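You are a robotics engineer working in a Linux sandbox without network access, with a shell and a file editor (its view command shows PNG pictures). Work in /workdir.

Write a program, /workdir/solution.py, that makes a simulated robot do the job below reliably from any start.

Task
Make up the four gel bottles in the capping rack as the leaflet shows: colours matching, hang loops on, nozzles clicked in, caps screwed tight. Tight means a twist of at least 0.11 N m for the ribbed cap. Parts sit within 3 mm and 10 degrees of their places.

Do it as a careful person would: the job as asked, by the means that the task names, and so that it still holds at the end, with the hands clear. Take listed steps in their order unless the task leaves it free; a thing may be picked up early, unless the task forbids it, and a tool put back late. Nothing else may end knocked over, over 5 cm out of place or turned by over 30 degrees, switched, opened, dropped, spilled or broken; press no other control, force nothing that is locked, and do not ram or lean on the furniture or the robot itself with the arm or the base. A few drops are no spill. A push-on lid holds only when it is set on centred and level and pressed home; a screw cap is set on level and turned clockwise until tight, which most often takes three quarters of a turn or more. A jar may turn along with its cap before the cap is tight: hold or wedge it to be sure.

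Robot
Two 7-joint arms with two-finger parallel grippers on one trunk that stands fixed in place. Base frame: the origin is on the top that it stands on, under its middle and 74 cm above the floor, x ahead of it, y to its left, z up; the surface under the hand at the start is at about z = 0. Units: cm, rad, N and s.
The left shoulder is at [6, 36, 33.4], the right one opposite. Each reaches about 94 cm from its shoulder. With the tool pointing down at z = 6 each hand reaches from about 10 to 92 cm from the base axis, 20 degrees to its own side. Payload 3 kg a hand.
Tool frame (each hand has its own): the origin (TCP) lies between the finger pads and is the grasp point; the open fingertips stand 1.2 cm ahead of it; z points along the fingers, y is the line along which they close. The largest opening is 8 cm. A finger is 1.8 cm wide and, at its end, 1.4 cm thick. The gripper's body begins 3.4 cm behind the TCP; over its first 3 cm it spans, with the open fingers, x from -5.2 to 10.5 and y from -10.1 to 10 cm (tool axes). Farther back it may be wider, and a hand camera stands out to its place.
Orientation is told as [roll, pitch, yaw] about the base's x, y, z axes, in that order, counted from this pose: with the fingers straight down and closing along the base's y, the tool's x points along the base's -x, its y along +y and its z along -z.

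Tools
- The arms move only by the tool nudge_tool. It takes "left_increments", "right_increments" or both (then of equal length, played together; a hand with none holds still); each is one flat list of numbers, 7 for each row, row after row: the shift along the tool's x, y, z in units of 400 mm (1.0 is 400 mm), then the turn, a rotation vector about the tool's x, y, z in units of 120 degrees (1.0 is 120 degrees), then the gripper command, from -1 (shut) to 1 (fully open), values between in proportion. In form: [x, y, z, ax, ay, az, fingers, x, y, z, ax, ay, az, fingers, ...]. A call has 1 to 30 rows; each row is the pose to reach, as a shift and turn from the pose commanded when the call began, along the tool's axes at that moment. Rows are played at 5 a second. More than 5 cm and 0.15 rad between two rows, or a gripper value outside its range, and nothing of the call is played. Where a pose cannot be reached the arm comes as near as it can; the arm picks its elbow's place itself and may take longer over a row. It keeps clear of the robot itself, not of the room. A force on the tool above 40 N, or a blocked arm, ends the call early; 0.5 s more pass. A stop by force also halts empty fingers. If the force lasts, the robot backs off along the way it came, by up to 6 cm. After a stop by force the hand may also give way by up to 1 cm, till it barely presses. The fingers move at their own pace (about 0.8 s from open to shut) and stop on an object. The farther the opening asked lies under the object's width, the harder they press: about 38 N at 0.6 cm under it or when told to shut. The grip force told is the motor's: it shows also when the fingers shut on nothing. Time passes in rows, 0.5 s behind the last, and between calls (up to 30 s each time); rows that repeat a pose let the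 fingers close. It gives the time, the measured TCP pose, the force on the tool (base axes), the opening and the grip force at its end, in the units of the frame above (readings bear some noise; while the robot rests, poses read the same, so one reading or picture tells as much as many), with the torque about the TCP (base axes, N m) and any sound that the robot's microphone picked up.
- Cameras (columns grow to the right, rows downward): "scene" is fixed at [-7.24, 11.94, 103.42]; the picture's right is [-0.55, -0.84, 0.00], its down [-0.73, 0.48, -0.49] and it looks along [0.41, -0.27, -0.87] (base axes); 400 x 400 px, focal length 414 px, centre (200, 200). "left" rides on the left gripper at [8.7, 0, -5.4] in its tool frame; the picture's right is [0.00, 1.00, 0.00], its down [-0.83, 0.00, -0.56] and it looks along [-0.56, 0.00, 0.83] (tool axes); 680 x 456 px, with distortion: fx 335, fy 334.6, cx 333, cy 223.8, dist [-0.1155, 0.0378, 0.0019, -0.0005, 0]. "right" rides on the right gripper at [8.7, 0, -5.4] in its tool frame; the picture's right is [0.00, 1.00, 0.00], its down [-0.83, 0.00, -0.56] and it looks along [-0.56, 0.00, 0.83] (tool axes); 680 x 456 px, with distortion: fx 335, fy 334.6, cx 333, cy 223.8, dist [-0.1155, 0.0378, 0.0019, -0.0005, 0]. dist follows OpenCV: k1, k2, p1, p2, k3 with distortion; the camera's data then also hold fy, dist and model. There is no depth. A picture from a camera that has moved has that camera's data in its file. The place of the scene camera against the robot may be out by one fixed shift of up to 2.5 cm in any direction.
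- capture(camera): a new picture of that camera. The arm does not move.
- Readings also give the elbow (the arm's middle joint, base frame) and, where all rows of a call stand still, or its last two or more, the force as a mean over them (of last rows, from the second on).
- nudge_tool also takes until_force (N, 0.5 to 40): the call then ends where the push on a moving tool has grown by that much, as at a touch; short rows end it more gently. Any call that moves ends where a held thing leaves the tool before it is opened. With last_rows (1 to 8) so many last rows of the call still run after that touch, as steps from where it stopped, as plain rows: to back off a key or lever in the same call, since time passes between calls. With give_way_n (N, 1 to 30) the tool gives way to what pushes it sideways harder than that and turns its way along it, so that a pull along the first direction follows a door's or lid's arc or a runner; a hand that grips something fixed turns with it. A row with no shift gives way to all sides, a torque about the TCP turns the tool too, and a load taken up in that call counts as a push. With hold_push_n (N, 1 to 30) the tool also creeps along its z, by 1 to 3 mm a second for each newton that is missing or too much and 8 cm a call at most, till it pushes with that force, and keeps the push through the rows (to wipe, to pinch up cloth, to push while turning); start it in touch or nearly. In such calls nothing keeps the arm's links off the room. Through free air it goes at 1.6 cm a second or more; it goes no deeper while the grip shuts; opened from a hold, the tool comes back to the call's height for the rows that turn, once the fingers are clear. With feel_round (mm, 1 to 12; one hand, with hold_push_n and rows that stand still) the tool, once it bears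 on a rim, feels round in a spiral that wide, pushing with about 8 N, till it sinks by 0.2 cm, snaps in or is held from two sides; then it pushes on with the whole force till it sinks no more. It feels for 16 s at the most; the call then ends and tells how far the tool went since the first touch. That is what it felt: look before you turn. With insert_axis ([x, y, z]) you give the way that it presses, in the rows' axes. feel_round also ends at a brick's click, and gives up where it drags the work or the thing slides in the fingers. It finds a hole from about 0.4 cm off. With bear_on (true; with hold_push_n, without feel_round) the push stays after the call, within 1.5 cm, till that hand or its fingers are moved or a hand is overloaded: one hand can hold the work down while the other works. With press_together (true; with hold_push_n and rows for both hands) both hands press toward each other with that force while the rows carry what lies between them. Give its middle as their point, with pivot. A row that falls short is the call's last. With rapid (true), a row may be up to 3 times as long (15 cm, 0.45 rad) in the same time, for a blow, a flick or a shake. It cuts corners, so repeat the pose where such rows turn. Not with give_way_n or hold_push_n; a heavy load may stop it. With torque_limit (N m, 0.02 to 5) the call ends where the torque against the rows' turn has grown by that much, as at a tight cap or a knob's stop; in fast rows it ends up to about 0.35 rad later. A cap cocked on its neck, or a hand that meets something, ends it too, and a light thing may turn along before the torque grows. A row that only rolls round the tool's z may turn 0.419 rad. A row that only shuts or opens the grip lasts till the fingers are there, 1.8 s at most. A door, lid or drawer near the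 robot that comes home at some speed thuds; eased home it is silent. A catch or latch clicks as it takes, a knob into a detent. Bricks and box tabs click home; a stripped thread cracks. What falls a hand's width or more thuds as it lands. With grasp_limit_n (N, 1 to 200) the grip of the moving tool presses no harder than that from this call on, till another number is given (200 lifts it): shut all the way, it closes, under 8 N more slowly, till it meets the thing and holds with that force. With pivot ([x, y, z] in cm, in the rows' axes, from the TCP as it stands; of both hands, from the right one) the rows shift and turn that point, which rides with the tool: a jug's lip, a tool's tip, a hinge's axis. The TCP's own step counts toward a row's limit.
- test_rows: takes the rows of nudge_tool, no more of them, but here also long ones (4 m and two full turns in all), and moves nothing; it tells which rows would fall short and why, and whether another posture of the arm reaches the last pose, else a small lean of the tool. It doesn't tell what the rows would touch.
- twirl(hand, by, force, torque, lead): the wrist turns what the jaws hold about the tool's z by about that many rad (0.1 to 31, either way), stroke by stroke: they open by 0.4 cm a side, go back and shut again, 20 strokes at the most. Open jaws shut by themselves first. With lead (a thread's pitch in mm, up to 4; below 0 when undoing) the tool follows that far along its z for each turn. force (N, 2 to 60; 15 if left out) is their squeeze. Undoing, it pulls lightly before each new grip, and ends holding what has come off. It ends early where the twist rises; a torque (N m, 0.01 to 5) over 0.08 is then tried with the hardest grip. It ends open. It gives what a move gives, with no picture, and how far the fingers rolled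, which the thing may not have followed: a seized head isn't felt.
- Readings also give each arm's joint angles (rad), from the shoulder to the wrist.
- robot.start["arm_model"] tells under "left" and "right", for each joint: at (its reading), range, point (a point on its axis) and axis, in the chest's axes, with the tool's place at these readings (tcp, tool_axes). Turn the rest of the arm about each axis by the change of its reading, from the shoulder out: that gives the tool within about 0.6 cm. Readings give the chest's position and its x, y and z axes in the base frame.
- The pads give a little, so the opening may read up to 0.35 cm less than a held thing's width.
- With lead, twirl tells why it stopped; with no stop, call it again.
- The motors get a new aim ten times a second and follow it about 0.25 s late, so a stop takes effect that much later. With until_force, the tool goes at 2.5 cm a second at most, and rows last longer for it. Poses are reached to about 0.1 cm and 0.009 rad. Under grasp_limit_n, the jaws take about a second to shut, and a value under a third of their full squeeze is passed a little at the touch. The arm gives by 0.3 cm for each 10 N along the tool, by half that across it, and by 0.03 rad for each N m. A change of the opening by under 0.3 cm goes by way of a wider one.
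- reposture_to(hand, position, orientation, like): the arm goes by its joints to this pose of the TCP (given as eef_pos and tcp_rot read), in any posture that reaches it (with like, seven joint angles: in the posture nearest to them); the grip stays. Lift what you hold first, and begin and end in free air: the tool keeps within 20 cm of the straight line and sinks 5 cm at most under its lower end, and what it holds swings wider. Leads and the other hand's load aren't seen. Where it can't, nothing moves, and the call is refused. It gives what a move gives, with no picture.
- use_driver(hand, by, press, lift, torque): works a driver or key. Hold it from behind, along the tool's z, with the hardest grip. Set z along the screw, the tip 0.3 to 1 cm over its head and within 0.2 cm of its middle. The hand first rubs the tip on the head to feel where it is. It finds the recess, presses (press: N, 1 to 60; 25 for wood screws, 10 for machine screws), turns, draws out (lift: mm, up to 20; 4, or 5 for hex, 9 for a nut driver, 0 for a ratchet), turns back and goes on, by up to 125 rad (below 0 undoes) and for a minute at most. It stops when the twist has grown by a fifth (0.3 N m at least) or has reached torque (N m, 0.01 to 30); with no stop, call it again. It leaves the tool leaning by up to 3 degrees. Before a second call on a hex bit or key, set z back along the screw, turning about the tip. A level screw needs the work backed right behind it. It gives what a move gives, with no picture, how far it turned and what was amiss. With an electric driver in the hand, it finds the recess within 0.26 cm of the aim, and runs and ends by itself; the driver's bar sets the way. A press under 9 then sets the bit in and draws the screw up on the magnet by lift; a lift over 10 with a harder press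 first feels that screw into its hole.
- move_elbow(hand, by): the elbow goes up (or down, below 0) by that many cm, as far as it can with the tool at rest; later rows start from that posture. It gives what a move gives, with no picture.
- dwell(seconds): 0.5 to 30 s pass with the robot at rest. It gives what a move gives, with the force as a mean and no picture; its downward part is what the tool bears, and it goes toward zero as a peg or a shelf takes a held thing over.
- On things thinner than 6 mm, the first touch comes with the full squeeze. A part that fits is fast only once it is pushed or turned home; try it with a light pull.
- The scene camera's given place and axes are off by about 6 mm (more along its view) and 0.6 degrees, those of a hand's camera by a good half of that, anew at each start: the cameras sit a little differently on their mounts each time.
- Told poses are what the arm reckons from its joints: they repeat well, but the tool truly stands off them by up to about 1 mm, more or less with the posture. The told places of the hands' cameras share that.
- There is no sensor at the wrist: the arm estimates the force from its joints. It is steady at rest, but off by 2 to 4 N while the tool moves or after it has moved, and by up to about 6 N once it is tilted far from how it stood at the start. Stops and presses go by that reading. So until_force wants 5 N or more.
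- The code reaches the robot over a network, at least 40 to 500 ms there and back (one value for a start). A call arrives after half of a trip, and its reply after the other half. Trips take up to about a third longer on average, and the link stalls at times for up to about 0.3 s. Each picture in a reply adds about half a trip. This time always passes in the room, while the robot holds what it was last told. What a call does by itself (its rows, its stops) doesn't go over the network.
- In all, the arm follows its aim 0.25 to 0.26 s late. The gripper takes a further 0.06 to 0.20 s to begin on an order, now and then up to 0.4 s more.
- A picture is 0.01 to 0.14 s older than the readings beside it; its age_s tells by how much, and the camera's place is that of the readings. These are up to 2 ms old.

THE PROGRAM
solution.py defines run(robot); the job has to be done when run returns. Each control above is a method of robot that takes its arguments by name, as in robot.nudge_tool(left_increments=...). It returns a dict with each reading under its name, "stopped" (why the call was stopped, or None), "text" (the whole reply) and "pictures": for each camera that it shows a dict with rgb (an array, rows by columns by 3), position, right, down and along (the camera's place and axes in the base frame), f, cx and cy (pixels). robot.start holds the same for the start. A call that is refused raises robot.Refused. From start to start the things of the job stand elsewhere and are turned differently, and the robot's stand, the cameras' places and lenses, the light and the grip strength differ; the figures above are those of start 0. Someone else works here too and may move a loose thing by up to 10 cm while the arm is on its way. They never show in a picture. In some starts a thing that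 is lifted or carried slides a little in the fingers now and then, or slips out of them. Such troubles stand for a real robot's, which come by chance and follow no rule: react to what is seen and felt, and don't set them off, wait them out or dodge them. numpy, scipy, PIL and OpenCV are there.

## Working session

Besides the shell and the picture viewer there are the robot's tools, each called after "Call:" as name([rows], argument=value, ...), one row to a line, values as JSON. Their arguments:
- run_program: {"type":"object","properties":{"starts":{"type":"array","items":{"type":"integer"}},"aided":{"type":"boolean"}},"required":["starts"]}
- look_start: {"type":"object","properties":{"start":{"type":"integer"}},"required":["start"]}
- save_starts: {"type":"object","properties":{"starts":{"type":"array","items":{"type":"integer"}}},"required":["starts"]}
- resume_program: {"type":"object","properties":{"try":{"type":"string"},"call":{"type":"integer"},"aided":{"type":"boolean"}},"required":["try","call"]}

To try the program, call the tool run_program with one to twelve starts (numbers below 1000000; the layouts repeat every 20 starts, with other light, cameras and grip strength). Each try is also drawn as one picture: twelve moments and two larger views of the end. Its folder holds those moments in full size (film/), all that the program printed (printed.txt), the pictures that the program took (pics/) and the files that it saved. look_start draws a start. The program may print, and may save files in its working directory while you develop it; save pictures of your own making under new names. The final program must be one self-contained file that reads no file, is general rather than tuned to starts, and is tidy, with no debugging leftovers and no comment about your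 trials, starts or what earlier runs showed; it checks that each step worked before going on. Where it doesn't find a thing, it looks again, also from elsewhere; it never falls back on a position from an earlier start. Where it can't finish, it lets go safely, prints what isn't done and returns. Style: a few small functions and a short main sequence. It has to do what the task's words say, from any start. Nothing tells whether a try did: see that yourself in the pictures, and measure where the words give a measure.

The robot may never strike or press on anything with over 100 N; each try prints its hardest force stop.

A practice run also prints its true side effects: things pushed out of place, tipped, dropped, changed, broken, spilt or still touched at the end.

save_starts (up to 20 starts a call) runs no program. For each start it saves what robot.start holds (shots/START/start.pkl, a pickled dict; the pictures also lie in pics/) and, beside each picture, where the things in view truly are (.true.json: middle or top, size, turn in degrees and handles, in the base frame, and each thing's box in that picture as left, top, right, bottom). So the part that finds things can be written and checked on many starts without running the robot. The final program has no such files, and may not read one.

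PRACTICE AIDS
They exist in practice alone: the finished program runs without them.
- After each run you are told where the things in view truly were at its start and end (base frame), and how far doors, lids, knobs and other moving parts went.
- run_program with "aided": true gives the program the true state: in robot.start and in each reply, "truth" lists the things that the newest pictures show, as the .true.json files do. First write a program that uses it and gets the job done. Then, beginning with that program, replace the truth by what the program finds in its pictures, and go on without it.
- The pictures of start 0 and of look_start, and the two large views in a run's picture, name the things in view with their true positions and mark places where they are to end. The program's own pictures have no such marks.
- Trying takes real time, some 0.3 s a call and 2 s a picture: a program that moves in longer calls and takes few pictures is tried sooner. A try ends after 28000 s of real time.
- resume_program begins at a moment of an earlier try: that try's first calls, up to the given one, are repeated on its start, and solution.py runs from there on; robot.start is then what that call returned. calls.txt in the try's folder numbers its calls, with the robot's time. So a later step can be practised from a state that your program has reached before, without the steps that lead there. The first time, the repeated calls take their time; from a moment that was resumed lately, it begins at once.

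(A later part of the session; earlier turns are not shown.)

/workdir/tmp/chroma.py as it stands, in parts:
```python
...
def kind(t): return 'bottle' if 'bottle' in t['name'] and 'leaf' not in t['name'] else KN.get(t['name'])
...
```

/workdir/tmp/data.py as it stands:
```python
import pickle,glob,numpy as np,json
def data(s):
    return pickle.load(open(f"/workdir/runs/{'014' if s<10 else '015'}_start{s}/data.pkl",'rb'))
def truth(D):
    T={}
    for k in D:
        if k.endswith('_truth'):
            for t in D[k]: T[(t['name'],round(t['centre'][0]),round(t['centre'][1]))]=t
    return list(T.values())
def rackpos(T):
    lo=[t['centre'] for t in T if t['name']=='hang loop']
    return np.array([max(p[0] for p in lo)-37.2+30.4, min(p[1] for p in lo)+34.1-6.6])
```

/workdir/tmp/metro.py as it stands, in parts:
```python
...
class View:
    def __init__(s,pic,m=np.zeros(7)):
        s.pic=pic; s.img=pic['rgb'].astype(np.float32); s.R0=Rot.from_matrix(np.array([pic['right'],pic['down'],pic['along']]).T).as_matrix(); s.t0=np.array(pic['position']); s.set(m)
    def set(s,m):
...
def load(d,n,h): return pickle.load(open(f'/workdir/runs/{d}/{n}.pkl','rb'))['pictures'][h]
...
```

View /workdir/tmp/a.png

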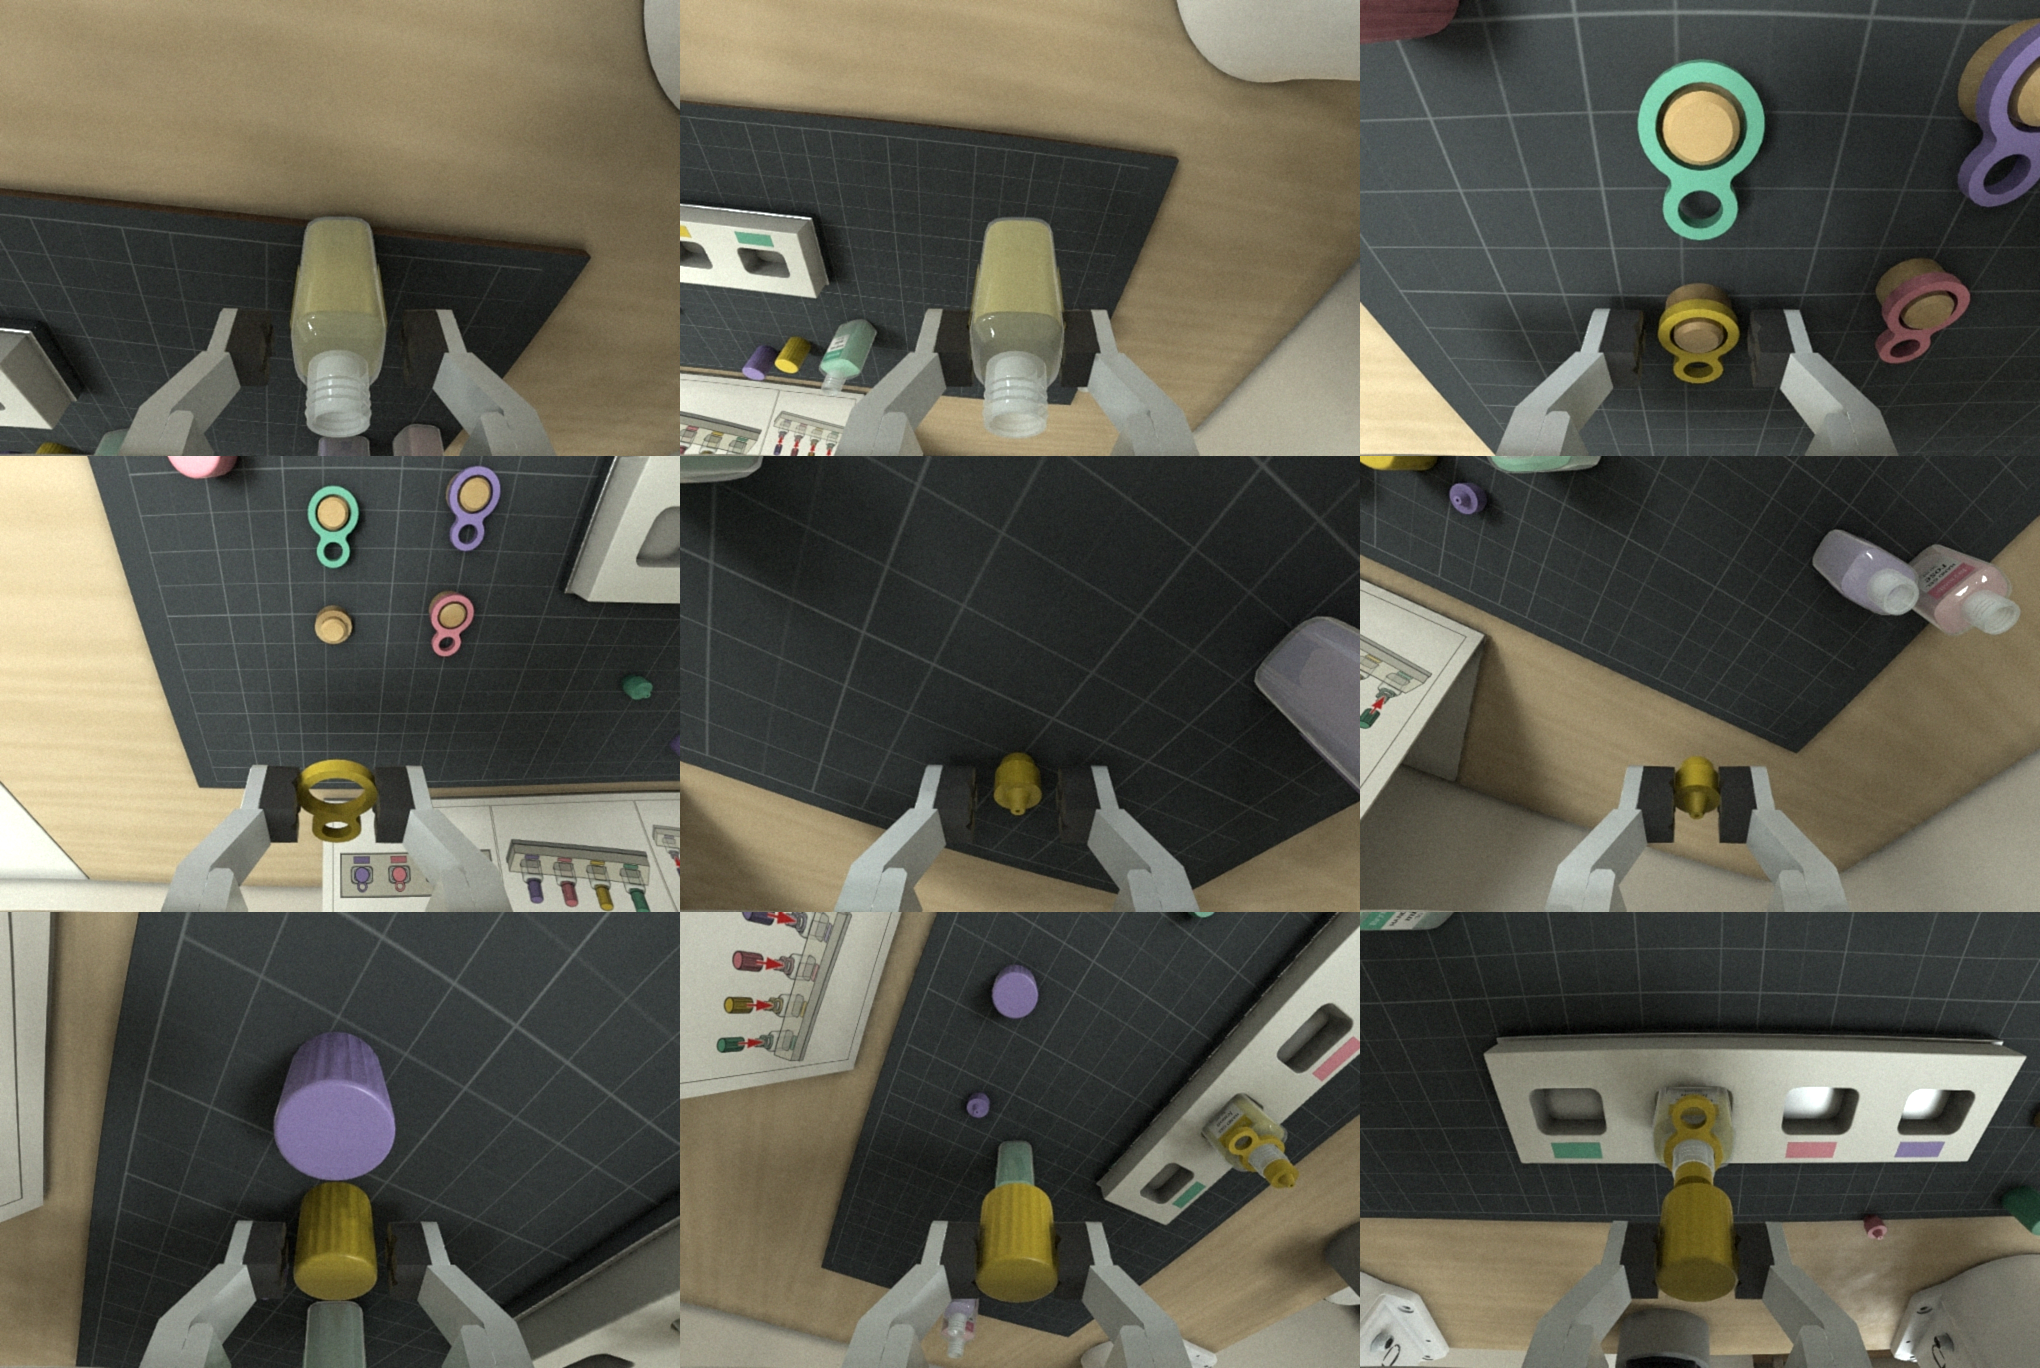

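```bash
mkdir -p /workdir/src; cd /workdir; cat > src/a_shapes.py <<'E'
"""Make up four gel bottles in the capping rack: bottles, hang loops, nozzles, caps.

Lengths are in cm and angles in rad. A pose is a 4 x 4 matrix in the base frame. A part's own
frame has its origin under its middle, z along its axis and x along its longer side.
"""
from dataclasses import dataclass
from functools import cached_property
from itertools import product

import cv2
import numpy as np
from scipy.ndimage import gaussian_filter1d
from scipy.optimize import least_squares
from scipy.spatial.transform import Rotation

PI = np.pi
inv = np.linalg.inv
norm = np.linalg.norm


class Trouble(Exception):
    """A step went wrong; it may be tried again."""


# ---------------------------------------------------------------- poses and shapes

def shift(x=0.0, y=0.0, z=0.0):
    pose = np.eye(4)
    pose[:3, 3] = x, y, z
    return pose


def turn(x=0.0, y=0.0, z=0.0):
    """The pose that turns by a rotation vector."""
    pose = np.eye(4)
    pose[:3, :3] = cv2.Rodrigues(np.array([x, y, z], float))[0]
    return pose


def turn_of(pose):
    return Rotation.from_matrix(pose[:3, :3]).as_rotvec()


def yaw_of(pose):
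    return np.arctan2(pose[1, 0], pose[0, 0])


def carry(pose, points):
    return points @ pose[:3, :3].T + pose[:3, 3]


def nudged(pose, x=0.0, y=0.0, z=0.0, yaw=0.0):
    """The pose shifted along the base's axes and turned about its own upright."""
    return shift(*pose[:3, 3] + (x, y, z)) @ turn(z=yaw) @ shift(*-pose[:3, 3]) @ pose


def solid(*levels, x=0.0, squareness=2.0):
    """Points of a convex body with rounded cross-sections (height, half length, half width)."""
    angles = np.arange(32) * PI / 16
    cos, sin = np.cos(angles), np.sin(angles)
    size = (abs(cos) ** squareness + abs(sin) ** squareness) ** (-1 / squareness)
    return np.vstack([np.c_[x + a * cos * size, b * sin * size, np.full(32, z)] for z, a, b in levels])


def lathe(*levels, x=0.0):
    return solid(*[(z, radius, radius) for z, radius in levels], x=x)


def corners(low, high):
    return np.array(list(product(*zip(low, high))), float)


@dataclass(frozen=True, eq=False)
class Kind:
    name: str
    solids: list        # convex bodies that make up the outline
    holes: list         # round holes through a flat part
    height: float
    widths: tuple       # across y and across x, where the fingers hold it
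    grip_z: float       # height of the TCP over the part's foot
    entry_z: float      # height of the foot over the table where it first can touch its place
    home_z: float       # the same where it is home
    repeat: float       # it looks the same after this turn; 0 for a round part


BOTTLE = Kind('bottle', [solid((0, 1.72, 1.22), (.2, 1.84, 1.34), (4.7, 1.84, 1.34), (5.1, 1.6, 1.1),
                               squareness=3.6), lathe((5.1, .8), (6.8, .8))],
              [], 6.8, (2.7, 3.7), 4.8, 3.2, 1.4, PI)
LOOP = Kind('hang loop', [lathe((0, 1.24), (.4, 1.24)), lathe((0, .85), (.4, .85), x=1.92)],
            [lathe((.4, .87)), lathe((.4, .5), x=1.92)], .4, (2.45,), 1.1, 8.2, 6.6, 2 * PI)
NOZZLE = Kind('nozzle', [lathe((0, .5), (.2, .57), (.7, .57)), lathe((.6, .75), (1.4, .75)),
                         lathe((1.4, .35), (2, .18))], [], 2.0, (1.5,), 1.95, 8.2, 7.6, 0)
CAP = Kind('cap', [lathe((0, 1.18), (2.85, 1.18), (2.9, 1.12))], [], 2.9, (2.36,), 2.45, 9.6, 7.55, 0)
STEPS = (BOTTLE, LOOP, NOZZLE, CAP)

HUES = {'green': 3.42, 'yellow': -1.44, 'pink': .24, 'purple': 1.29}
WOOD_HUE = -.95
MAT_SIZE, MAT_Z, PEG_Z = (34, 80), .6, 1.4
RACK_SIZE, RACK_Z, POCKETS_Y, PATCH_X = (6.76, 26.92), 3.2, (-9.9, -3.3, 3.3, 9.9), -2.43
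TOOL_DOWN = np.diag([-1.0, 1, -1, 1])


def finger_boxes(gap):
    """Both fingers at this opening, as (low corner, high corner) in the tool frame."""
    boxes = [((-.9, gap / 2, -.9), (.9, gap / 2 + 1.5, 1.2)), ((-1.1, gap / 2, -3.4), (1.1, gap / 2 + 2.6, -.9))]
    return boxes + [((low[0], -high[1], low[2]), (high[0], -low[1], high[2])) for low, high in boxes]

E
cat > src/b_vision.py <<'E'

# ---------------------------------------------------------------- seeing

class View:
    """One picture of a hand camera, with the tool's pose and opening at that moment."""

    def __init__(self, picture, tool, gap, mount):
        self.image = picture['rgb'].astype(np.float32)
        self.lens = np.array([[picture['f'], 0, picture['cx']], [0, picture['fy'], picture['cy']], [0, 0, 1]])
        self.dist = np.array(picture['dist'], float)
        self.told = shift(*picture['position'])
        self.told[:3, :3] = Rotation.from_matrix(np.c_[picture['right'], picture['down'], picture['along']]).as_matrix()
        self.tool, self.gap = tool, gap
        self.remount(mount)

    def remount(self, mount):
        self.camera = self.told @ shift(*mount[:3]) @ turn(*mount[3:])

    def project(self, points):
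        local = (points - self.camera[:3, 3]) @ self.camera[:3, :3]
        x, y = np.moveaxis(np.clip(local[..., :2] / np.maximum(local[..., 2:], .1), -2.5, 2.5), -1, 0)
        k1, k2, p1, p2, k3 = self.dist
        r2 = x * x + y * y
        radial = 1 + r2 * (k1 + r2 * (k2 + r2 * k3))
        flat = np.stack([x * radial + 2 * p1 * x * y + p2 * (r2 + 2 * x * x),
                         y * radial + p1 * (r2 + 2 * y * y) + 2 * p2 * x * y], -1)
        return flat * np.diag(self.lens)[:2] + self.lens[:2, 2]

    def point_at(self, pixel, z):
        flat = cv2.undistortPoints(np.array([[pixel]], float), self.lens, self.dist).ravel()
        ray = self.camera[:3, :3] @ np.r_[flat, 1]
        return self.camera[:3, 3] + ray * (z - self.camera[2, 3]) / min(ray[2], -.05)

    def sample(self, image, pixels, outside=0):
        return cv2.remap(image, pixels.astype(np.float32), None, cv2.INTER_LINEAR, borderValue=outside)

    def hull(self, points):
        return cv2.convexHull(self.project(points).astype(np.float32))[:, 0]

    def mask(self, outlines):
        mask = np.zeros(self.image.shape[:2], np.uint8)
        for outline in outlines:
            cv2.fillPoly(mask, [np.round(outline).astype(np.int32)], 1)
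        return mask

    @cached_property
    def unhidden(self):
        """1 where the picture shows more than the robot's own fingers."""
        fingers = self.mask(self.hull(carry(self.tool, corners(*box))) for box in finger_boxes(self.gap))
        return (1 - cv2.dilate(fingers, np.ones((9, 9)))).astype(np.float32)

    def patch(self, pose, size):
        """Mask of a flat rectangle."""
        side = np.linspace(-.5, .5, 40)
        ring = np.vstack([np.c_[side, side * 0 - .5], np.c_[side * 0 + .5, side]])
        return self.mask([self.project(carry(pose, np.c_[np.vstack([ring, -ring]) * size, np.zeros(160)]))]) > 0

    def segment(self, mat, hidden_by):
        """Sort the pixels into the four colours and bare ground, with the mat as the grey reference."""
        logs = np.log(cv2.GaussianBlur(self.image, (0, 0), 1.1) + 4)
        shown = (self.unhidden > 0) & (self.mask(self.hull(points) for points in hidden_by) == 0)
        on_mat = self.patch(mat, MAT_SIZE) & shown
        grey = logs[on_mat][::7] if on_mat.sum() > 2000 else logs[::5, ::5].reshape(-1, 3)
        red, green, blue = np.moveaxis(logs - np.median(grey, 0), -1, 0)
        chroma = (red - green - .045) + 1j * (blue - green + .05)
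        strength, hue = abs(chroma), np.angle(chroma)

        def tinted(about, within):
            return (strength > .1) & (np.cos(hue - about) > np.cos(within))

        wood = tinted(WOOD_HUE, .27) & (strength < .4)
        self.colours = {name: tinted(about, .4) & ~wood & shown for name, about in HUES.items()}
        plain = ~np.any(list(self.colours.values()), 0)
        self.ground = shown & plain & (wood | (on_mat & (green < .4)))
        self.shown = shown
        return self

    def seek_edges(self, pixels, normals, reach):
        """The strongest edge within reach along each normal, and a weight for it."""
        steps = np.arange(-reach - 2, reach + 2.01, .5)
        lines = pixels[:, None] + steps[:, None] * normals[:, None]
        along = normals[:, None, ::-1] * (1, -1)
        profile = sum(self.sample(self.image, lines + k * along) for k in (-1.3, 0, 1.3)) / 3
        slope = norm(gaussian_filter1d(profile, 1.7, axis=1, order=1), axis=2)
        best = 2 + (slope * np.exp(-.5 * (steps / reach) ** 2))[:, 2:-2].argmax(1)
        rows = np.arange(len(best))[:, None]
        for _ in range(2):
            best = np.clip(best - 1 + slope[rows, best[:, None] + (-1, 0, 1)].argmax(1), 1, len(steps) - 2)
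        before, peak, after = slope[rows, best[:, None] + (-1, 0, 1)].T
        offset = steps[best] + .25 * np.clip((after - before) / (2 * peak - before - after + 1e-9), -2, 2)
        weight = np.minimum(peak / 3, 1) * (self.sample(self.unhidden, lines).min(1) > .5)
        return pixels + offset[:, None] * normals, weight


def fit_edges(views, edges_of, pose_of, start, prior, reaches):
    """Move a model until its edges lie on those in the pictures.

    pose_of(values) gives the model's pose, edges_of(view, pose) its edge points with their normals
    in the picture, and prior(values) further residuals. Returns the values and the share of edge
    points that fit.
    """
    values = np.array(start, float)
    for reach in reaches:
        pose, found = pose_of(values), []
        for view in views:
            points, normals = edges_of(view, pose)
            found.append((view, points, normals, *view.seek_edges(view.project(carry(pose, points)), normals, reach)))

        def misses(trial):
            moved = pose_of(trial)
            return np.concatenate([((view.project(carry(moved, points)) - edges) * normals).sum(1) * weight
                                   for view, points, normals, edges, weight in found])

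        values = least_squares(lambda trial: np.r_[misses(trial), prior(trial)], values,
                               loss='cauchy', f_scale=max(.5, reach / 4), max_nfev=25).x
    weights = np.concatenate([entry[-1] for entry in found])
    return values, (weights * (abs(misses(values)) < weights)).sum() / (weights.sum() + 10)


def rack_edges(view, pose):
    """The edges on the rack's top: its rim, the pockets and the colour patches."""
    outlines = [(0, 0, RACK_SIZE[0] / 2, RACK_SIZE[1] / 2, .4, 12, 40)]
    for y in POCKETS_Y:
        outlines += [(0, y, 1.42, 1.92, .8, 4, 6), (PATCH_X, y, .555, 1.4, .25, 3, 6)]
    edges = []
    for (x, y, half_x, half_y, corner, count_x, count_y), side in product(outlines, (1, -1)):
        edges += [(x + side * half_x, y + u * (half_y - corner), 0, 0, 1, 0) for u in np.linspace(-1, 1, count_y)]
        edges += [(x + u * (half_x - corner), y + side * half_y, 0, 1, 0, 0) for u in np.linspace(-1, 1, count_x)]
    points, tangents = np.hsplit(np.array(edges), 2)
    along = view.project(carry(pose, points + .01 * tangents)) - view.project(carry(pose, points))
    return points, along[:, ::-1] * (-1, 1) / (norm(along, axis=1, keepdims=True) + 1e-9)


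def part_edges(kind, view, pose):
    """Points of a part's outline as this view sees it."""
    hulls = [view.hull(carry(pose, body)) for body in kind.solids]
    edges = []
    for body, own in zip(kind.solids, hulls):
        pixels = view.project(carry(pose, body)).astype(np.float32)
        order = cv2.convexHull(pixels, returnPoints=False).ravel()
        for a, b in zip(order, np.roll(order, -1)):
            side = pixels[b] - pixels[a]
            count = max(1, int(norm(side) / 2.5))
            for u in (np.arange(count) + .5) / count:
                pixel = (pixels[a] + u * side).tolist()
                if all(hull is own or cv2.pointPolygonTest(hull, pixel, True) < -.5 for hull in hulls):
                    edges.append(np.r_[body[a] + u * (body[b] - body[a]), side[::-1] * (1, -1) / (norm(side) + 1e-9)])
    return np.hsplit(np.array(edges), [3])


def find_rectangle(views, size, z, contrast, yaws):
    """Pose of a bright (contrast 1) or dark (-1) rectangle lying at height z."""
    cell = .25
    grid = np.stack(np.meshgrid(np.arange(0, 70, cell), np.arange(-70, 70, cell), z, indexing='ij'), -1)[:, :, 0]
    seen = [view.sample(view.unhidden, view.project(grid)) for view in views]
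    logs = [view.sample(np.log(view.image.mean(2) + 4), view.project(grid)) for view in views]
    weight = (sum(seen) > .99).astype(np.float32)
    mosaic = sum(a * b for a, b in zip(seen, logs)) / np.maximum(sum(seen), .5) * weight
    half = int(max(size) / 2 / cell) + 12
    offsets = np.stack(np.meshgrid(*[np.arange(-half, half + 1) * cell] * 2, indexing='ij'), -1)

    def mean_over(area):
        total, count = (cv2.filter2D(layer, -1, area.astype(np.float32), borderType=cv2.BORDER_CONSTANT)
                        for layer in (mosaic, weight))
        return total / np.maximum(count, 1), np.clip(count / area.sum(), 0, 1)

    best = (-np.inf, None)
    for yaw in yaws:
        beyond = (abs(offsets @ turn(z=yaw)[:2, :2]) - np.divide(size, 2)).max(2)
        (inner, share), (outer, _) = mean_over((beyond <= 0) & (beyond > -1.5)), mean_over((beyond > 0) & (beyond < 1.5))
        score = contrast * (inner - outer) * share ** .5
        if score.max() > best[0]:
            best = score.max(), shift(*grid.reshape(-1, 3)[score.argmax()]) @ turn(z=yaw)
    return best[1] if best[0] > .4 else None


def fit_rack(views, rack, reaches=(5, 3, 2)):
    def pose_of(values):
        return nudged(rack, *values)

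    values, share = fit_edges(views, rack_edges, pose_of, np.zeros(4), lambda values: values * (2, 2, 5, 50), reaches)
    return pose_of(values), share


def fit_mount(views, rack):
    """How the camera truly sits on the hand, from views of the rack taken from several sides."""
    def pose_of(values):
        for view in views:
            view.remount(values[3:])
        return nudged(rack, values[0], values[1], 0, values[2])

    values, share = fit_edges(views, rack_edges, pose_of, np.zeros(9),
                              lambda values: values[3:] * np.repeat([2, 100], 3), (14, 9, 6, 4, 3, 2, 2))
    return pose_of(values), values[3:], share


def agreement(view, kind, colour, pose):
    """From 1 where the view shows just this part in this pose, over 0 (can't tell), to -1."""
    hulls = [view.hull(carry(pose, body)) for body in kind.solids]
    rim = 2 + int(.3 * view.lens[0, 0] / norm(pose[:3, 3] - view.camera[:3, 3]))
    low = np.maximum(np.vstack(hulls).min(0).astype(int) - rim, 0)
    high = np.minimum(np.vstack(hulls).max(0).astype(int) + rim + 2, view.image.shape[1::-1])
    if min(high - low) < 3:
        return 0.0
    inside = np.zeros((high - low)[::-1], np.uint8)
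    holes = [view.hull(carry(pose, hole)) for hole in kind.holes]
    for value, outlines in ((1, hulls), (0, holes)):
        for outline in outlines:
            cv2.fillConvexPoly(inside, ((outline - low) * 16).astype(np.int32), value, shift=4)
    around = cv2.dilate(inside, np.ones((3, 3)), iterations=rim) > inside
    inside = inside > 0
    same, ground, shown = (layer[low[1]:high[1], low[0]:high[0]]
                           for layer in (view.colours[colour], view.ground, view.shown))
    area = max(inside.sum(), max(map(cv2.contourArea, hulls)) * .5, 1)
    spill = (same[around].sum() + (shown & ~ground)[around].sum() * .3) / max(around.sum(), 1)
    return (same[inside].sum() - ground[inside].sum()) / area - spill


def blob_centres(view, colour):
    mask = cv2.morphologyEx(view.colours[colour].astype(np.uint8), cv2.MORPH_OPEN, np.ones((3, 3)))
    _, _, stats, centres = cv2.connectedComponentsWithStats(cv2.morphologyEx(mask, cv2.MORPH_CLOSE, np.ones((5, 5))))
    areas = stats[1:, cv2.CC_STAT_AREA]
    return [centres[1 + i] for i in np.argsort(-areas)[:8] if areas[i] > 30]


def locate(views, kind, colour, rests, allowed):
    """The pose in which the views best agree with the part, and their summed agreement."""
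    def score(pose):
        return sum(agreement(view, kind, colour, pose) for view in views) if allowed(pose) else -9

    def climb(value, pose):
        for step in (.5, .25, .1):
            moves = [sign * np.array(move) for sign in (1, -1) for move in
                     [(step, 0, 0, 0), (0, step, 0, 0), (0, 0, 0, step * .7)][:3 if turns(pose) else 2]]
            for _ in range(5):
                better = max(((score(trial), trial) for trial in (nudged(pose, *move) for move in moves)), key=first)
                if better[0] <= value:
                    break
                value, pose = better
        return value, pose

    def turns(pose):
        return kind.repeat or pose[2, 2] < .5

    def first(pair):
        return pair[0]

    middle = np.mean([np.vstack(kind.solids).min(0), np.vstack(kind.solids).max(0)], 0)
    starts = []
    for view, rest in product(views, rests):
        span = kind.repeat if rest[2, 2] > .5 else 2 * PI
        for pixel in blob_centres(view, colour):
            centre = view.point_at(pixel, carry(rest, middle)[2])
            poses = [turn(z=yaw) @ rest for yaw in np.arange(0, span + .01 * (span == 0), PI / 4)]
            poses = [shift(*centre - carry(pose, middle)) @ pose for pose in poses]
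            starts.append(max(((agreement(view, kind, colour, pose), pose) for pose in poses if allowed(pose)),
                              key=first, default=(-9, None)))
    starts = [(score(pose), pose) for value, pose in starts if value > -.1]
    value, pose = max((climb(*start) for start in sorted(starts, key=first)[-4:]), key=first, default=(-9, None))
    return pose, value


def refine(views, kind, pose, reaches=(8, 5, 3, 2.5)):
    """Fit the outline of a part that rests on something level."""
    def pose_of(values):
        return nudged(pose, *values)

    turns = kind.repeat or pose[2, 2] < .5
    stiffness = (1, 1, 12 if len(views) > 1 else 1000, 1 if turns else 1000)
    values, share = fit_edges(views, lambda view, at: part_edges(kind, view, at), pose_of, np.zeros(4),
                              lambda values: values * stiffness, reaches)
    return pose_of(values), share

E
cat > tmp/build.sh <<'E'
cd /workdir; cat src/[a-z]_*.py > job.py
E
sh tmp/build.sh
cat > tmp/tv.py <<'E'
import sys,time; sys.path.insert(0,'/workdir'); sys.path.insert(0,'/workdir/tmp')
from job import *
from data import *
CAM=np.eye(4); CAM[:3,:3]=Rotation.from_matrix(np.c_[[0,1,0],[-.8296,0,-.5584],[-.5584,0,.8296]]).as_matrix(); CAM[:3,3]=8.7,0,-5.4
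def V(p,m=np.zeros(6),gap=8):
    v=View(p,np.eye(4),gap,m); v.tool=v.told@inv(CAM); return v
if __name__=='__main__':
  out={}
  for s in range(20):
    D=data(s); T=truth(D); rk=rackpos(T); t0=time.time()
    v=V(D['right_s1'])
    rack=find_rectangle([v],RACK_SIZE,RACK_Z,1,np.arange(-.6,.61,.1))
    rack,sh=fit_rack([v],rack,(6,4,2))
    mat=find_rectangle([v,V(D['right_s0'])],MAT_SIZE,MAT_Z,-1,[0])
    print(s,'rack',(rack[:2,3]-rk).round(2),round(sh,2),'mat',(mat[:2,3]-rk-[5.5,0]).round(2),end=' ')
    o={}
    for h in ('right','left'):
        vs=[V(D[f'{h}_c{i}']) for i in range(4)]
        r,m,sh=fit_mount(vs,shift(*rack[:2,3],RACK_Z)); o[h]=(r,m)
        sc=[(fit_rack([x],r,(3,2))[0]-r)[:3,3] for x in vs]
        print('|',(r[:2,3]-rk).round(2),m[:3].round(2),round(sh,2),np.abs(sc).max(0).round(2),end=' ')
    print(round(time.time()-t0,1)); out[s]=o
  pickle.dump(out,open('/workdir/tmp/cal.pkl','wb'))
E
python3 tmp/tv.py
```

```text
0 rack [-0.31  0.3 ] 0.95 mat [-0.15  0.6 ] | [ 0.03 -0.02] [-0.03  0.27 -0.48] 0.99 [0.01 0.01 0.03] | [-0.04  0.1 ] [ 0.21  0.08 -0.25] 0.97 [0.01 0.02 0.02] 0.8
1 rack [-0.3   0.12] 0.96 mat [-0.4  0.1] | [0.02 0.01] [-0.15  0.37  0.33] 0.99 [0.01 0.   0.03] | [-0.06  0.04] [-0.2   0.15 -0.65] 0.98 [0.01 0.02 0.02] 0.8
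2 rack [ 0.31 -0.15] 0.96 mat [ 0.35 -0.15] | [0.02 0.01] [ 0.11 -0.16  0.18] 0.96 [0.01 0.01 0.03] | [-0.05  0.02] [-0.44 -0.08 -0.87] 0.98 [0.01 0.02 0.02] 0.8
3 rack [0.21 0.14] 0.96 mat [0.1 0.1] | [0.06 0.06] [0.17 0.21 0.73] 0.98 [0.01 0.02 0.05] | [-0.01  0.06] [0.16 0.01 0.16] 0.98 [0.01 0.   0.02] 0.8
4 rack [-0.09 -0.  ] 0.96 mat [-0.15  0.1 ] | [-0.01  0.02] [ 0.06  0.18 -0.02] 0.99 [0.01 0.02 0.04] | [0.01 0.03] [-1.01 -0.31  0.98] 0.99 [0.01 0.02 0.02] 0.9
5 rack [ 0.03 -0.09] 0.96 mat [0.1 0.1] | [-0.02  0.  ] [0.04 0.27 0.51] 0.98 [0.   0.02 0.02] | [-0.01 -0.08] [5.15 1.45 1.18] 0.98 [0.01 0.01 0.02] 0.9
6 rack [-0.08 -0.27] 0.94 mat [-0.15  0.1 ] | [-0.1  -0.05] [ 0.03 -0.13 -0.29] 0.96 [0.01 0.04 0.02] | [-0.07  0.03] [ 0.11  0.3  -0.53] 0.98 [0.   0.01 0.03] 0.9
7 rack [-0.4  -0.33] 0.96 mat [-0.4 -0.4] | [-0.07 -0.04] [0.12 0.27 0.42] 0.99 [0.01 0.02 0.02] | [ 0.03 -0.1 ] [-0.51  0.04 -0.21] 0.98 [0.01 0.02 0.02] 0.9
8 rack [-0.01  0.08] 0.94 mat [0.35 0.35] | [-0.03 -0.11] [-0.22  0.1  -0.23] 0.99 [0.01 0.01 0.02] | [ 0.04 -0.04] [0.29 0.55 0.32] 0.99 [0.01 0.02 0.01] 0.9
9 rack [0.19 0.05] 0.96 mat [0.35 0.1 ] | [-0.01  0.02] [-0.13 -0.05  0.41] 0.99 [0.01 0.   0.02] | [ 0.02 -0.14] [-0.13  0.05 -0.06] 0.98 [0.02 0.02 0.04] 0.9
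10 rack [-0.02 -0.25] 0.96 mat [-0.15 -0.4 ] | [-0.03 -0.03] [ 0.03 -0.4   0.  ] 0.98 [0.01 0.01 0.03] | [ 0.05 -0.  ] [ 0.07 -0.11 -0.19] 0.98 [0.   0.01 0.02] 0.9
11 rack [ 0.2  -0.03] 0.96 mat [ 0.35 -0.15] | [ 0.02 -0.02] [-0.18 -0.07  0.18] 0.99 [0.   0.01 0.03] | [0.03 0.01] [-0.02  0.08  0.16] 0.98 [0.01 0.04 0.03] 0.9
12 rack [0.32 0.14] 0.96 mat [0.1  0.35] | [-0.02  0.  ] [ 0.06 -0.03 -0.52] 0.99 [0.02 0.01 0.04] | [-0.   -0.05] [-0.26 -0.04 -0.01] 0.98 [0.01 0.01 0.02] 0.8
13 rack [-0.27  0.14] 0.94 mat [-0.15  0.6 ] | [-0.01  0.  ] [ 0.06  0.25 -0.54] 0.98 [0.01 0.01 0.03] | [-0.07 -0.02] [ 0.33 -0.45 -0.48] 0.99 [0.01 0.01 0.04] 0.8
14 rack [ 0.27 -0.26] 0.96 mat [ 0.6  -0.15] | [-0.02  0.03] [ 0.08 -0.21 -0.14] 0.92 [0.02 0.02 0.05] | [-0.06 -0.08] [0.45 0.12 1.01] 0.93 [0.01 0.01 0.04] 0.9
15 rack [ 0.23 -0.31] 0.95 mat [ 0.1  -0.15] | [0.03 0.04] [ 0.16 -0.19 -0.29] 0.98 [0.01 0.04 0.03] | [-0.02  0.07] [ 0.05  0.05 -0.75] 0.98 [0.01 0.02 0.03] 0.8
16 rack [-0.13 -0.49] 0.94 mat [ 0.1 -0.4] | [0.01 0.02] [ 0.36  0.28 -0.41] 0.97 [0.01 0.03 0.01] | [ 0.02 -0.02] [-0.19 -0.05 -0.28] 0.98 [0.01 0.01 0.02] 0.9
17 rack [ 0.11 -0.13] 0.95 mat [0.1 0.1] | [-0.03 -0.01] [ 0.01 -0.2  -0.  ] 0.96 [0.02 0.03 0.04] | [-0.04 -0.03] [ 0.12  0.03 -0.37] 0.98 [0.01 0.04 0.07] 0.9
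18 rack [-0.24 -0.42] 0.96 mat [-0.4 -0.4] | [-0.03 -0.08] [0.16 0.11 0.31] 0.99 [0.01 0.02 0.04] | [0.06 0.02] [ 0.06 -0.07  0.33] 0.98 [0.01 0.02 0.01] 0.8
19 rack [-0.28 -0.48] 0.92 mat [-0.4 -0.4] | [-0.    0.01] [0.27 0.08 0.18] 0.99 [0.01 0.02 0.06] | [-0.03  0.05] [ 0.21 -0.59 -0.96] 0.99 [0.01 0.02 0.03] 0.8
```

```bash
cd /workdir; sed -i "s/vs=\[V(D\[f'{h}_c{i}'\]) for i in range(4)\]/vs=[V(D[f'{h}_c{i}']) for i in range(4)]+[V(D[f'{h}_s1']),V(D[f'{h}_s0'])]/; s/for x in vs\]/for x in vs[:4]]/" tmp/tv.py; python3 tmp/tv.py | cut -c50-
cat > tmp/tl.py <<'E'
from tv import *
cal=pickle.load(open('/workdir/tmp/cal.pkl','rb'))
KN={'hang loop':LOOP,'dropper nozzle':NOZZLE,'ribbed cap':CAP}
def kind(t): return BOTTLE if t['name'].startswith('open') else KN.get(t['name'])
def setup(s,names=('right_s0','right_s1','left_s0','left_s1')):
    D=data(s); T=truth(D); rack=cal[s]['right'][0]; mat=shift(rack[0,3]+5.5,rack[1,3],MAT_Z)
    box=carry(rack,corners((-3.8,-13.9,-2.6),(3.8,13.9,0)))
    leaf=carry(mat,corners((18.4,-70,-.6),(60,70,-.6)))
    return T,rack,mat,[V(D[n],cal[s][n.split('_')[0]][1]).segment(mat,[box,leaf]) for n in names]
def show(v):
    im=np.clip(v.image[:,:,::-1]*1.2,0,255).astype(np.uint8); im[v.ground]=0; im[~v.shown]//=2
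    for c,col in zip(HUES,((0,255,0),(0,255,255),(120,80,255),(255,0,160))): im[v.colours[c]]=col
    return im
if __name__=='__main__':
  for s in map(int,sys.argv[1:] or range(20)):
    t0=time.time(); T,rack,mat,vs=setup(s); ok=lambda p:(abs(p[:2,3]-mat[:2,3])<(18.5,43)).all(); out=[]
    for k in STEPS:
        used=set()
        for c in HUES:
            p,val=locate(vs,k,c,[shift(z=PEG_Z if k is LOOP else MAT_Z)],ok)
            if p is None: out.append(f'{k.name}/{c} NONE'); continue
            ts=[t for t in T if kind(t) is k]; ctr=carry(p,np.array([.75*(k is LOOP),0,0]))[:2]
            i=np.argmin([norm(t['centre'][:2]-ctr) for t in ts]); e=norm(ts[i]['centre'][:2]-ctr)
            dy=(np.degrees(yaw_of(p))-ts[i]['yaw']+np.degrees(k.repeat)/2)%np.degrees(k.repeat)-np.degrees(k.repeat)/2 if k.repeat else 0
            if e>.35 or i in used or val<.8 or abs(dy)>12: out.append(f'{k.name}/{c} e={e:.2f} dy={dy:.0f} v={val:.2f}')
            used.add(i)
    print(s,round(time.time()-t0,1),out)
    if sys.argv[1:]: cv2.imwrite('/workdir/tmp/a.png',np.vstack([np.hstack([show(v) for v in vs[i:i+2]]) for i in (0,2)]))
E
cd tmp; python3 tl.py
```

```text
.03 -0.02] [-0.05  0.29 -0.48] 0.99 [0.01 0.01 0.03] | [-0.04  0.11] [ 0.26  0.05 -0.26] 0.93 [0.01 0.03 0.03] 1.1
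 0.01] [-0.12  0.33  0.33] 0.99 [0.01 0.   0.03] | [-0.06  0.04] [-0.19  0.14 -0.65] 0.98 [0.01 0.02 0.02] 1.0
02 0.01] [ 0.13 -0.11  0.19] 0.97 [0.   0.   0.01] | [-0.05  0.02] [-0.43 -0.11 -0.87] 0.99 [0.02 0.02 0.04] 1.1
6] [0.11 0.23 0.74] 0.98 [0.01 0.02 0.05] | [-0.01  0.06] [0.15 0.   0.16] 0.98 [0.01 0.   0.02] 1.0
.01  0.03] [ 0.07  0.16 -0.02] 0.99 [0.01 0.02 0.04] | [0.01 0.02] [-0.07 -0.41  0.95] 0.98 [0.01 0.03 0.03] 1.1
-0.  ] [0.03 0.32 0.52] 0.98 [0.01 0.01 0.  ] | [-0.01 -0.09] [-0.03 -0.11  0.2 ] 0.99 [0.01 0.01 0.05] 1.1
.1  -0.05] [ 0.08 -0.1  -0.3 ] 0.91 [0.02 0.03 0.03] | [-0.08  0.02] [ 0.09  0.24 -0.53] 0.98 [0.02 0.02 0.05] 1.2
7 -0.04] [0.11 0.27 0.42] 0.98 [0.01 0.02 0.02] | [ 0.02 -0.1 ] [-0.4  -0.03 -0.22] 0.98 [0.01 0.02 0.04] 1.1
3 -0.11] [-0.24  0.18 -0.22] 0.97 [0.01 0.01 0.02] | [ 0.04 -0.03] [0.41 0.5  0.3 ] 0.98 [0.01 0.02 0.04] 1.1
 0.02] [-0.13 -0.06  0.42] 0.99 [0.   0.01 0.02] | [ 0.02 -0.12] [ 0.04  0.01 -0.1 ] 0.9 [0.01 0.05 0.05] 1.1
0.03 -0.03] [ 0.07 -0.37  0.01] 0.99 [0.02 0.01 0.03] | [ 0.05 -0.  ] [ 0.06 -0.17 -0.2 ] 0.98 [0.01 0.01 0.05] 1.1
0.02 -0.02] [-0.23 -0.09  0.18] 0.99 [0.   0.01 0.03] | [0.02 0.  ] [-0.1   0.04  0.16] 0.98 [0.01 0.04 0.04] 1.0
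 -0.  ] [ 0.04  0.01 -0.52] 0.99 [0.02 0.01 0.04] | [-0.   -0.05] [-0.27 -0.09 -0.01] 0.99 [0.01 0.01 0.05] 1.0
0.01  0.  ] [ 0.13  0.29 -0.53] 0.98 [0.02 0.01 0.03] | [-0.07 -0.02] [ 0.35 -0.51 -0.49] 0.98 [0.01 0.01 0.07] 1.1
0.03  0.03] [-0.07 -0.23 -0.13] 0.93 [0.02 0.03 0.05] | [-0.06 -0.08] [0.46 0.08 1.  ] 0.95 [0.01 0.01 0.06] 1.1
.03 0.04] [ 0.14 -0.2  -0.29] 0.96 [0.01 0.03 0.02] | [-0.02  0.06] [ 0.06  0.07 -0.75] 0.98 [0.01 0.02 0.03] 1.2
1 0.01] [ 0.26  0.29 -0.41] 0.98 [0.01 0.03 0.02] | [ 0.01 -0.02] [-0.21 -0.08 -0.28] 0.97 [0.01 0.01 0.02] 1.0
 -0.01] [ 0.   -0.18 -0.01] 0.94 [0.02 0.03 0.04] | [-0.04 -0.03] [ 0.17 -0.02 -0.38] 0.98 [0.02 0.04 0.09] 1.0
03 -0.08] [0.16 0.12 0.31] 0.99 [0.01 0.01 0.03] | [0.06 0.02] [ 0.06 -0.07  0.33] 0.98 [0.01 0.02 0.01] 1.0
01  0.01] [0.27 0.02 0.18] 0.98 [0.01 0.02 0.08] | [-0.03  0.05] [ 0.21 -0.6  -0.96] 0.99 [0.01 0.01 0.03] 1.0
0 2.0 []
1 1.6 []
2 1.7 []
3 1.6 ['bottle/yellow e=0.26 dy=-13 v=1.21']
4 1.6 []
5 1.6 []
6 1.7 ['cap/green e=0.35 dy=0 v=1.58', 'cap/pink e=0.41 dy=0 v=1.53']
7 1.7 []
8 1.6 []
9 1.5 []
10 1.6 ['nozzle/green e=0.39 dy=0 v=1.42']
11 1.6 []
12 1.6 []
13 1.7 []
14 1.7 ['bottle/yellow e=35.08 dy=-42 v=1.27', 'bottle/pink e=38.69 dy=-40 v=1.14', 'nozzle/pink e=27.31 dy=0 v=0.93']
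15 1.7 ['bottle/green e=0.08 dy=3 v=0.78', 'nozzle/green e=29.83 dy=0 v=1.49', 'nozzle/pink e=0.12 dy=0 v=1.42']
16 1.7 []
17 1.8 []
18 1.6 []
19 1.6 ['bottle/yellow e=24.76 dy=-71 v=1.39']
```

```bash
cd /workdir/tmp; cat > tl2.py <<'E'
from tl import *
R=[]
for s,idx in ((14,(1,3)),(15,(1,2)),(19,(2,3))):
    T,rack,mat,vs=setup(s); R.append(np.hstack([x for i in idx for x in (np.clip(vs[i].image[:,:,::-1],0,255).astype(np.uint8),show(vs[i]))]))
cv2.imwrite('a.png',cv2.resize(np.vstack(R),None,fx=.75,fy=.75,interpolation=cv2.INTER_AREA))
E
python3 tl2.py
```

```text
(no output)
```

View /workdir/tmp/a.png

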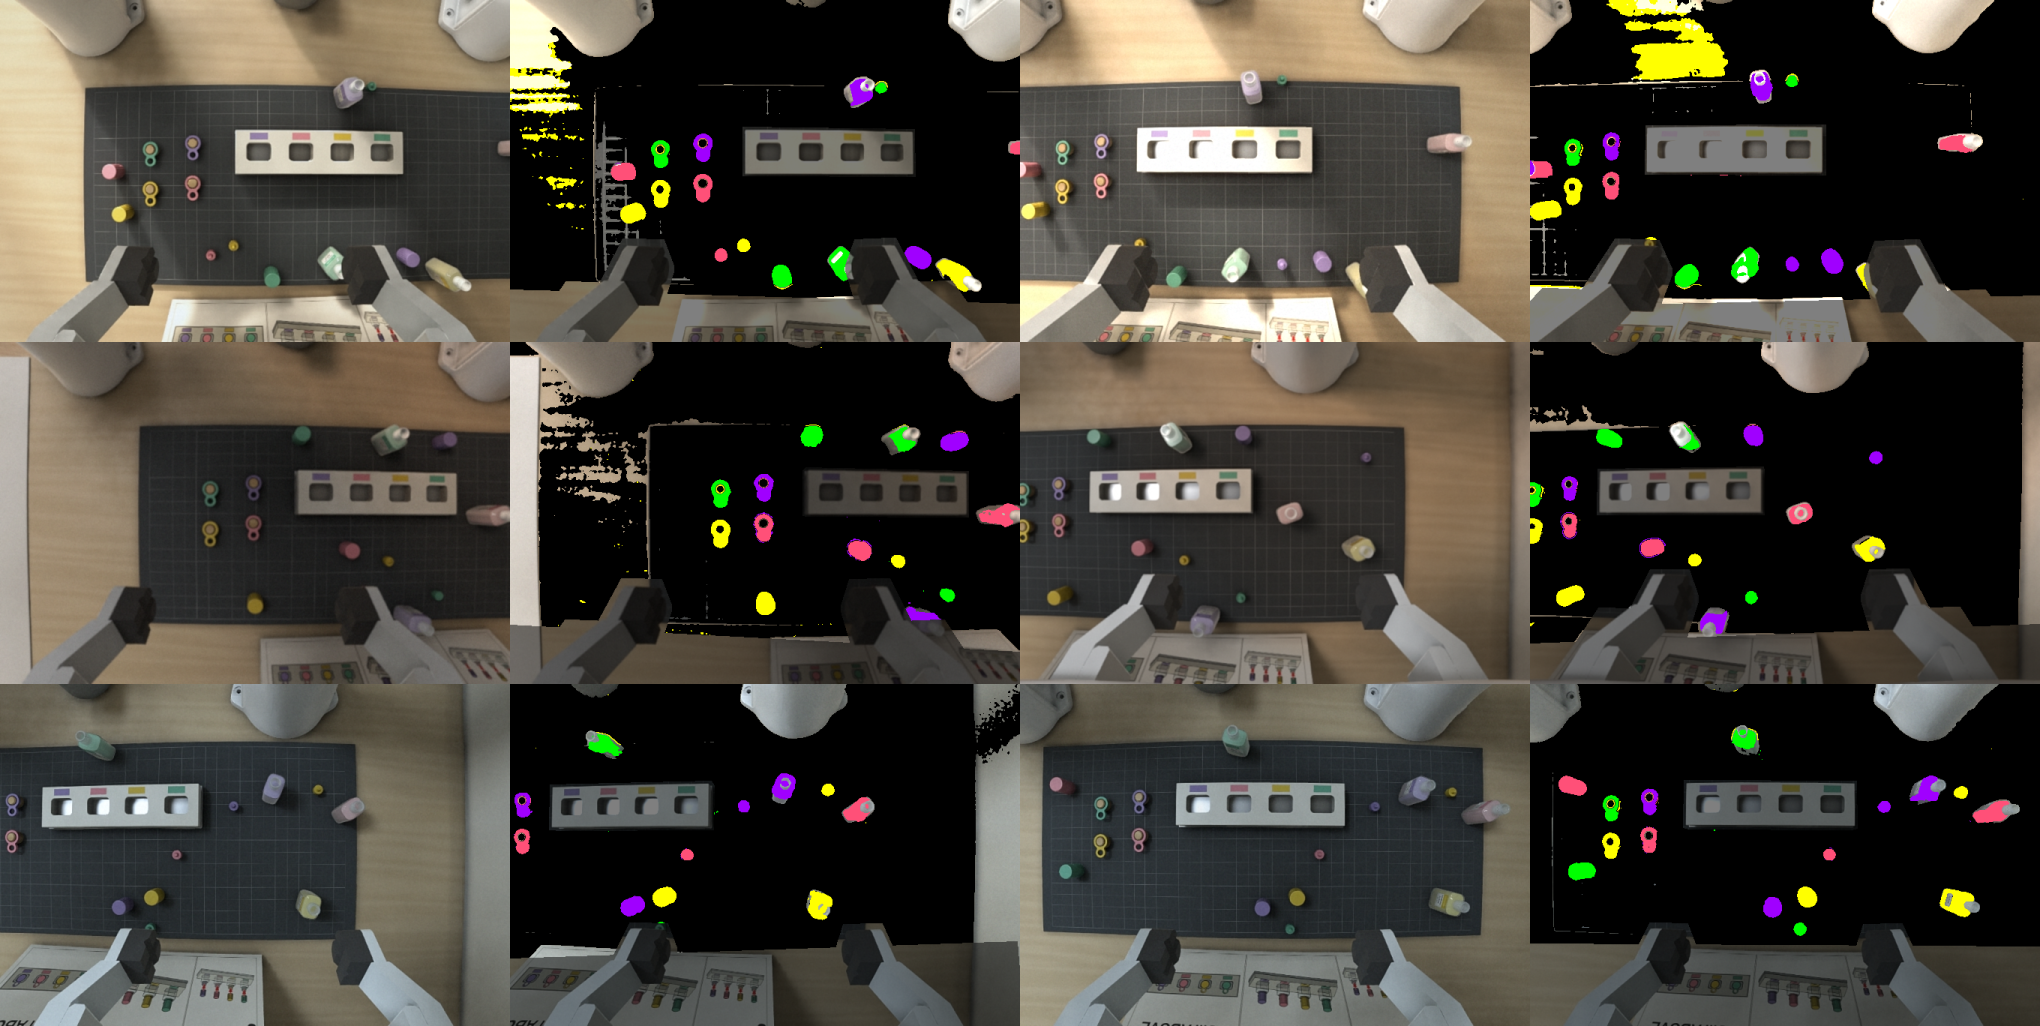

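```bash
cd /workdir; python3 - <<'E'
import re
s=open('src/b_vision.py').read()
a=s.index("    def segment(self"); b=s.index("    def seek_edges")
s=s[:a]+'''    def segment(self, mat, hidden_by):
        """Sort the pixels into the four colours and bare ground, with the mat as the grey reference."""
        smooth = cv2.GaussianBlur(self.image, (0, 0), 1.0)
        logs = np.log(smooth + 4)
        self.shown = (self.unhidden > 0) & (self.mask(self.hull(points) for points in hidden_by) == 0)
        on_mat = self.patch(mat, MAT_SIZE) & self.shown
        grey = logs[on_mat][::7] if on_mat.sum() > 2000 else logs[::5, ::5].reshape(-1, 3)
        red, green, blue = np.moveaxis(logs - np.median(grey, 0), -1, 0)
        chroma = (red - green - .045) + 1j * (blue - green + .05)
        self.strength, hue = abs(chroma), np.angle(chroma)

        def tinted(about, within):
            return self.shown & (self.strength > .1) & (np.cos(hue - about) > np.cos(within))

        wood = tinted(WOOD_HUE, .27) & (self.strength < .4)
        glare = (smooth.max(2) > 248) & ~on_mat
        self.colours = {name: tinted(about, .4) & ~wood & ~glare for name, about in HUES.items()}
        plain = ~np.any(list(self.colours.values()), 0)
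        self.ground = wood | (plain & on_mat & (green < .4))
        self.whitish = plain & on_mat & ~wood & (green > .6)
        self.evidences = {}
        return self

    def evidence(self, kind, colour):
        """For each pixel, from 1 (shows such a part) to -1 (can't): bottles are pale, the rest vivid."""
        key = kind is BOTTLE, colour
        if key not in self.evidences:
            if kind is BOTTLE:
                tint = self.colours[colour] * np.clip((.42 - self.strength) / .1, -.5, 1) + .4 * self.whitish
            else:
                tint = self.colours[colour] * np.clip((self.strength - .17) / .1, -.3, 1) - .4 * self.whitish
            self.evidences[key] = (tint - self.ground).astype(np.float32)
        return self.evidences[key]

'''+s[b:]
a=s.index("    same, ground, shown ="); b=s.index("def locate")
s=s[:a]+'''    evidence = view.evidence(kind, colour)[low[1]:high[1], low[0]:high[0]]
    area = max(inside.sum(), max(map(cv2.contourArea, hulls)) * .7, 1)
    return evidence[inside].sum() / area - .7 * np.maximum(evidence[around], 0).sum() / max(around.sum(), 1)


def blob_centres(view, kind, colour):
    mask = ((view.evidence(kind, colour) > .5) & view.colours[colour]).astype(np.uint8)
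    mask = cv2.morphologyEx(cv2.morphologyEx(mask, cv2.MORPH_OPEN, np.ones((3, 3))), cv2.MORPH_CLOSE, np.ones((5, 5)))
    _, _, stats, centres = cv2.connectedComponentsWithStats(mask)
    return centres[1:][stats[1:, cv2.CC_STAT_AREA] > (100 if kind is BOTTLE else 30)]


'''+s[b:]
s=s.replace("""        return sum(agreement(view, kind, colour, pose) for view in views) if allowed(pose) else -9
""","""        values = np.array([agreement(view, kind, colour, pose) for view in views])
        return values @ abs(values) if allowed(pose) else -9
""").replace("blob_centres(view, colour):\n            c","blob_centres(view, kind, colour):\n            c")
open('src/b_vision.py','w').write(s)
E
sh tmp/build.sh; cd tmp; sed -i 's/segment(mat,\[box,leaf\])/segment(mat,[box])/; s/val<.8/val<.7/' tl.py; python3 tl.py
```

```text
0 1.6 []
1 1.6 ['bottle/yellow e=0.24 dy=14 v=1.45']
2 1.5 ['bottle/purple e=0.07 dy=-14 v=1.48']
3 1.5 ['bottle/pink e=0.09 dy=3 v=0.59']
4 1.7 ['bottle/pink e=0.04 dy=-1 v=0.58']
5 1.7 []
6 1.6 []
7 1.5 ['nozzle/pink e=41.05 dy=0 v=0.98']
8 1.5 []
9 1.5 ['bottle/pink e=0.05 dy=-4 v=0.62']
10 1.4 []
11 1.4 ['bottle/pink e=0.06 dy=1 v=0.68']
12 1.5 []
13 1.5 []
14 1.4 ['bottle/yellow e=0.06 dy=-1 v=0.49', 'bottle/pink e=0.10 dy=2 v=0.53', 'nozzle/pink e=21.13 dy=0 v=1.15']
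15 1.4 ['bottle/purple e=0.21 dy=-1 v=0.54']
16 1.5 []
17 1.5 ['bottle/pink e=0.04 dy=-1 v=0.69']
18 1.5 []
19 1.3 ['bottle/pink e=0.05 dy=-1 v=0.60']
```

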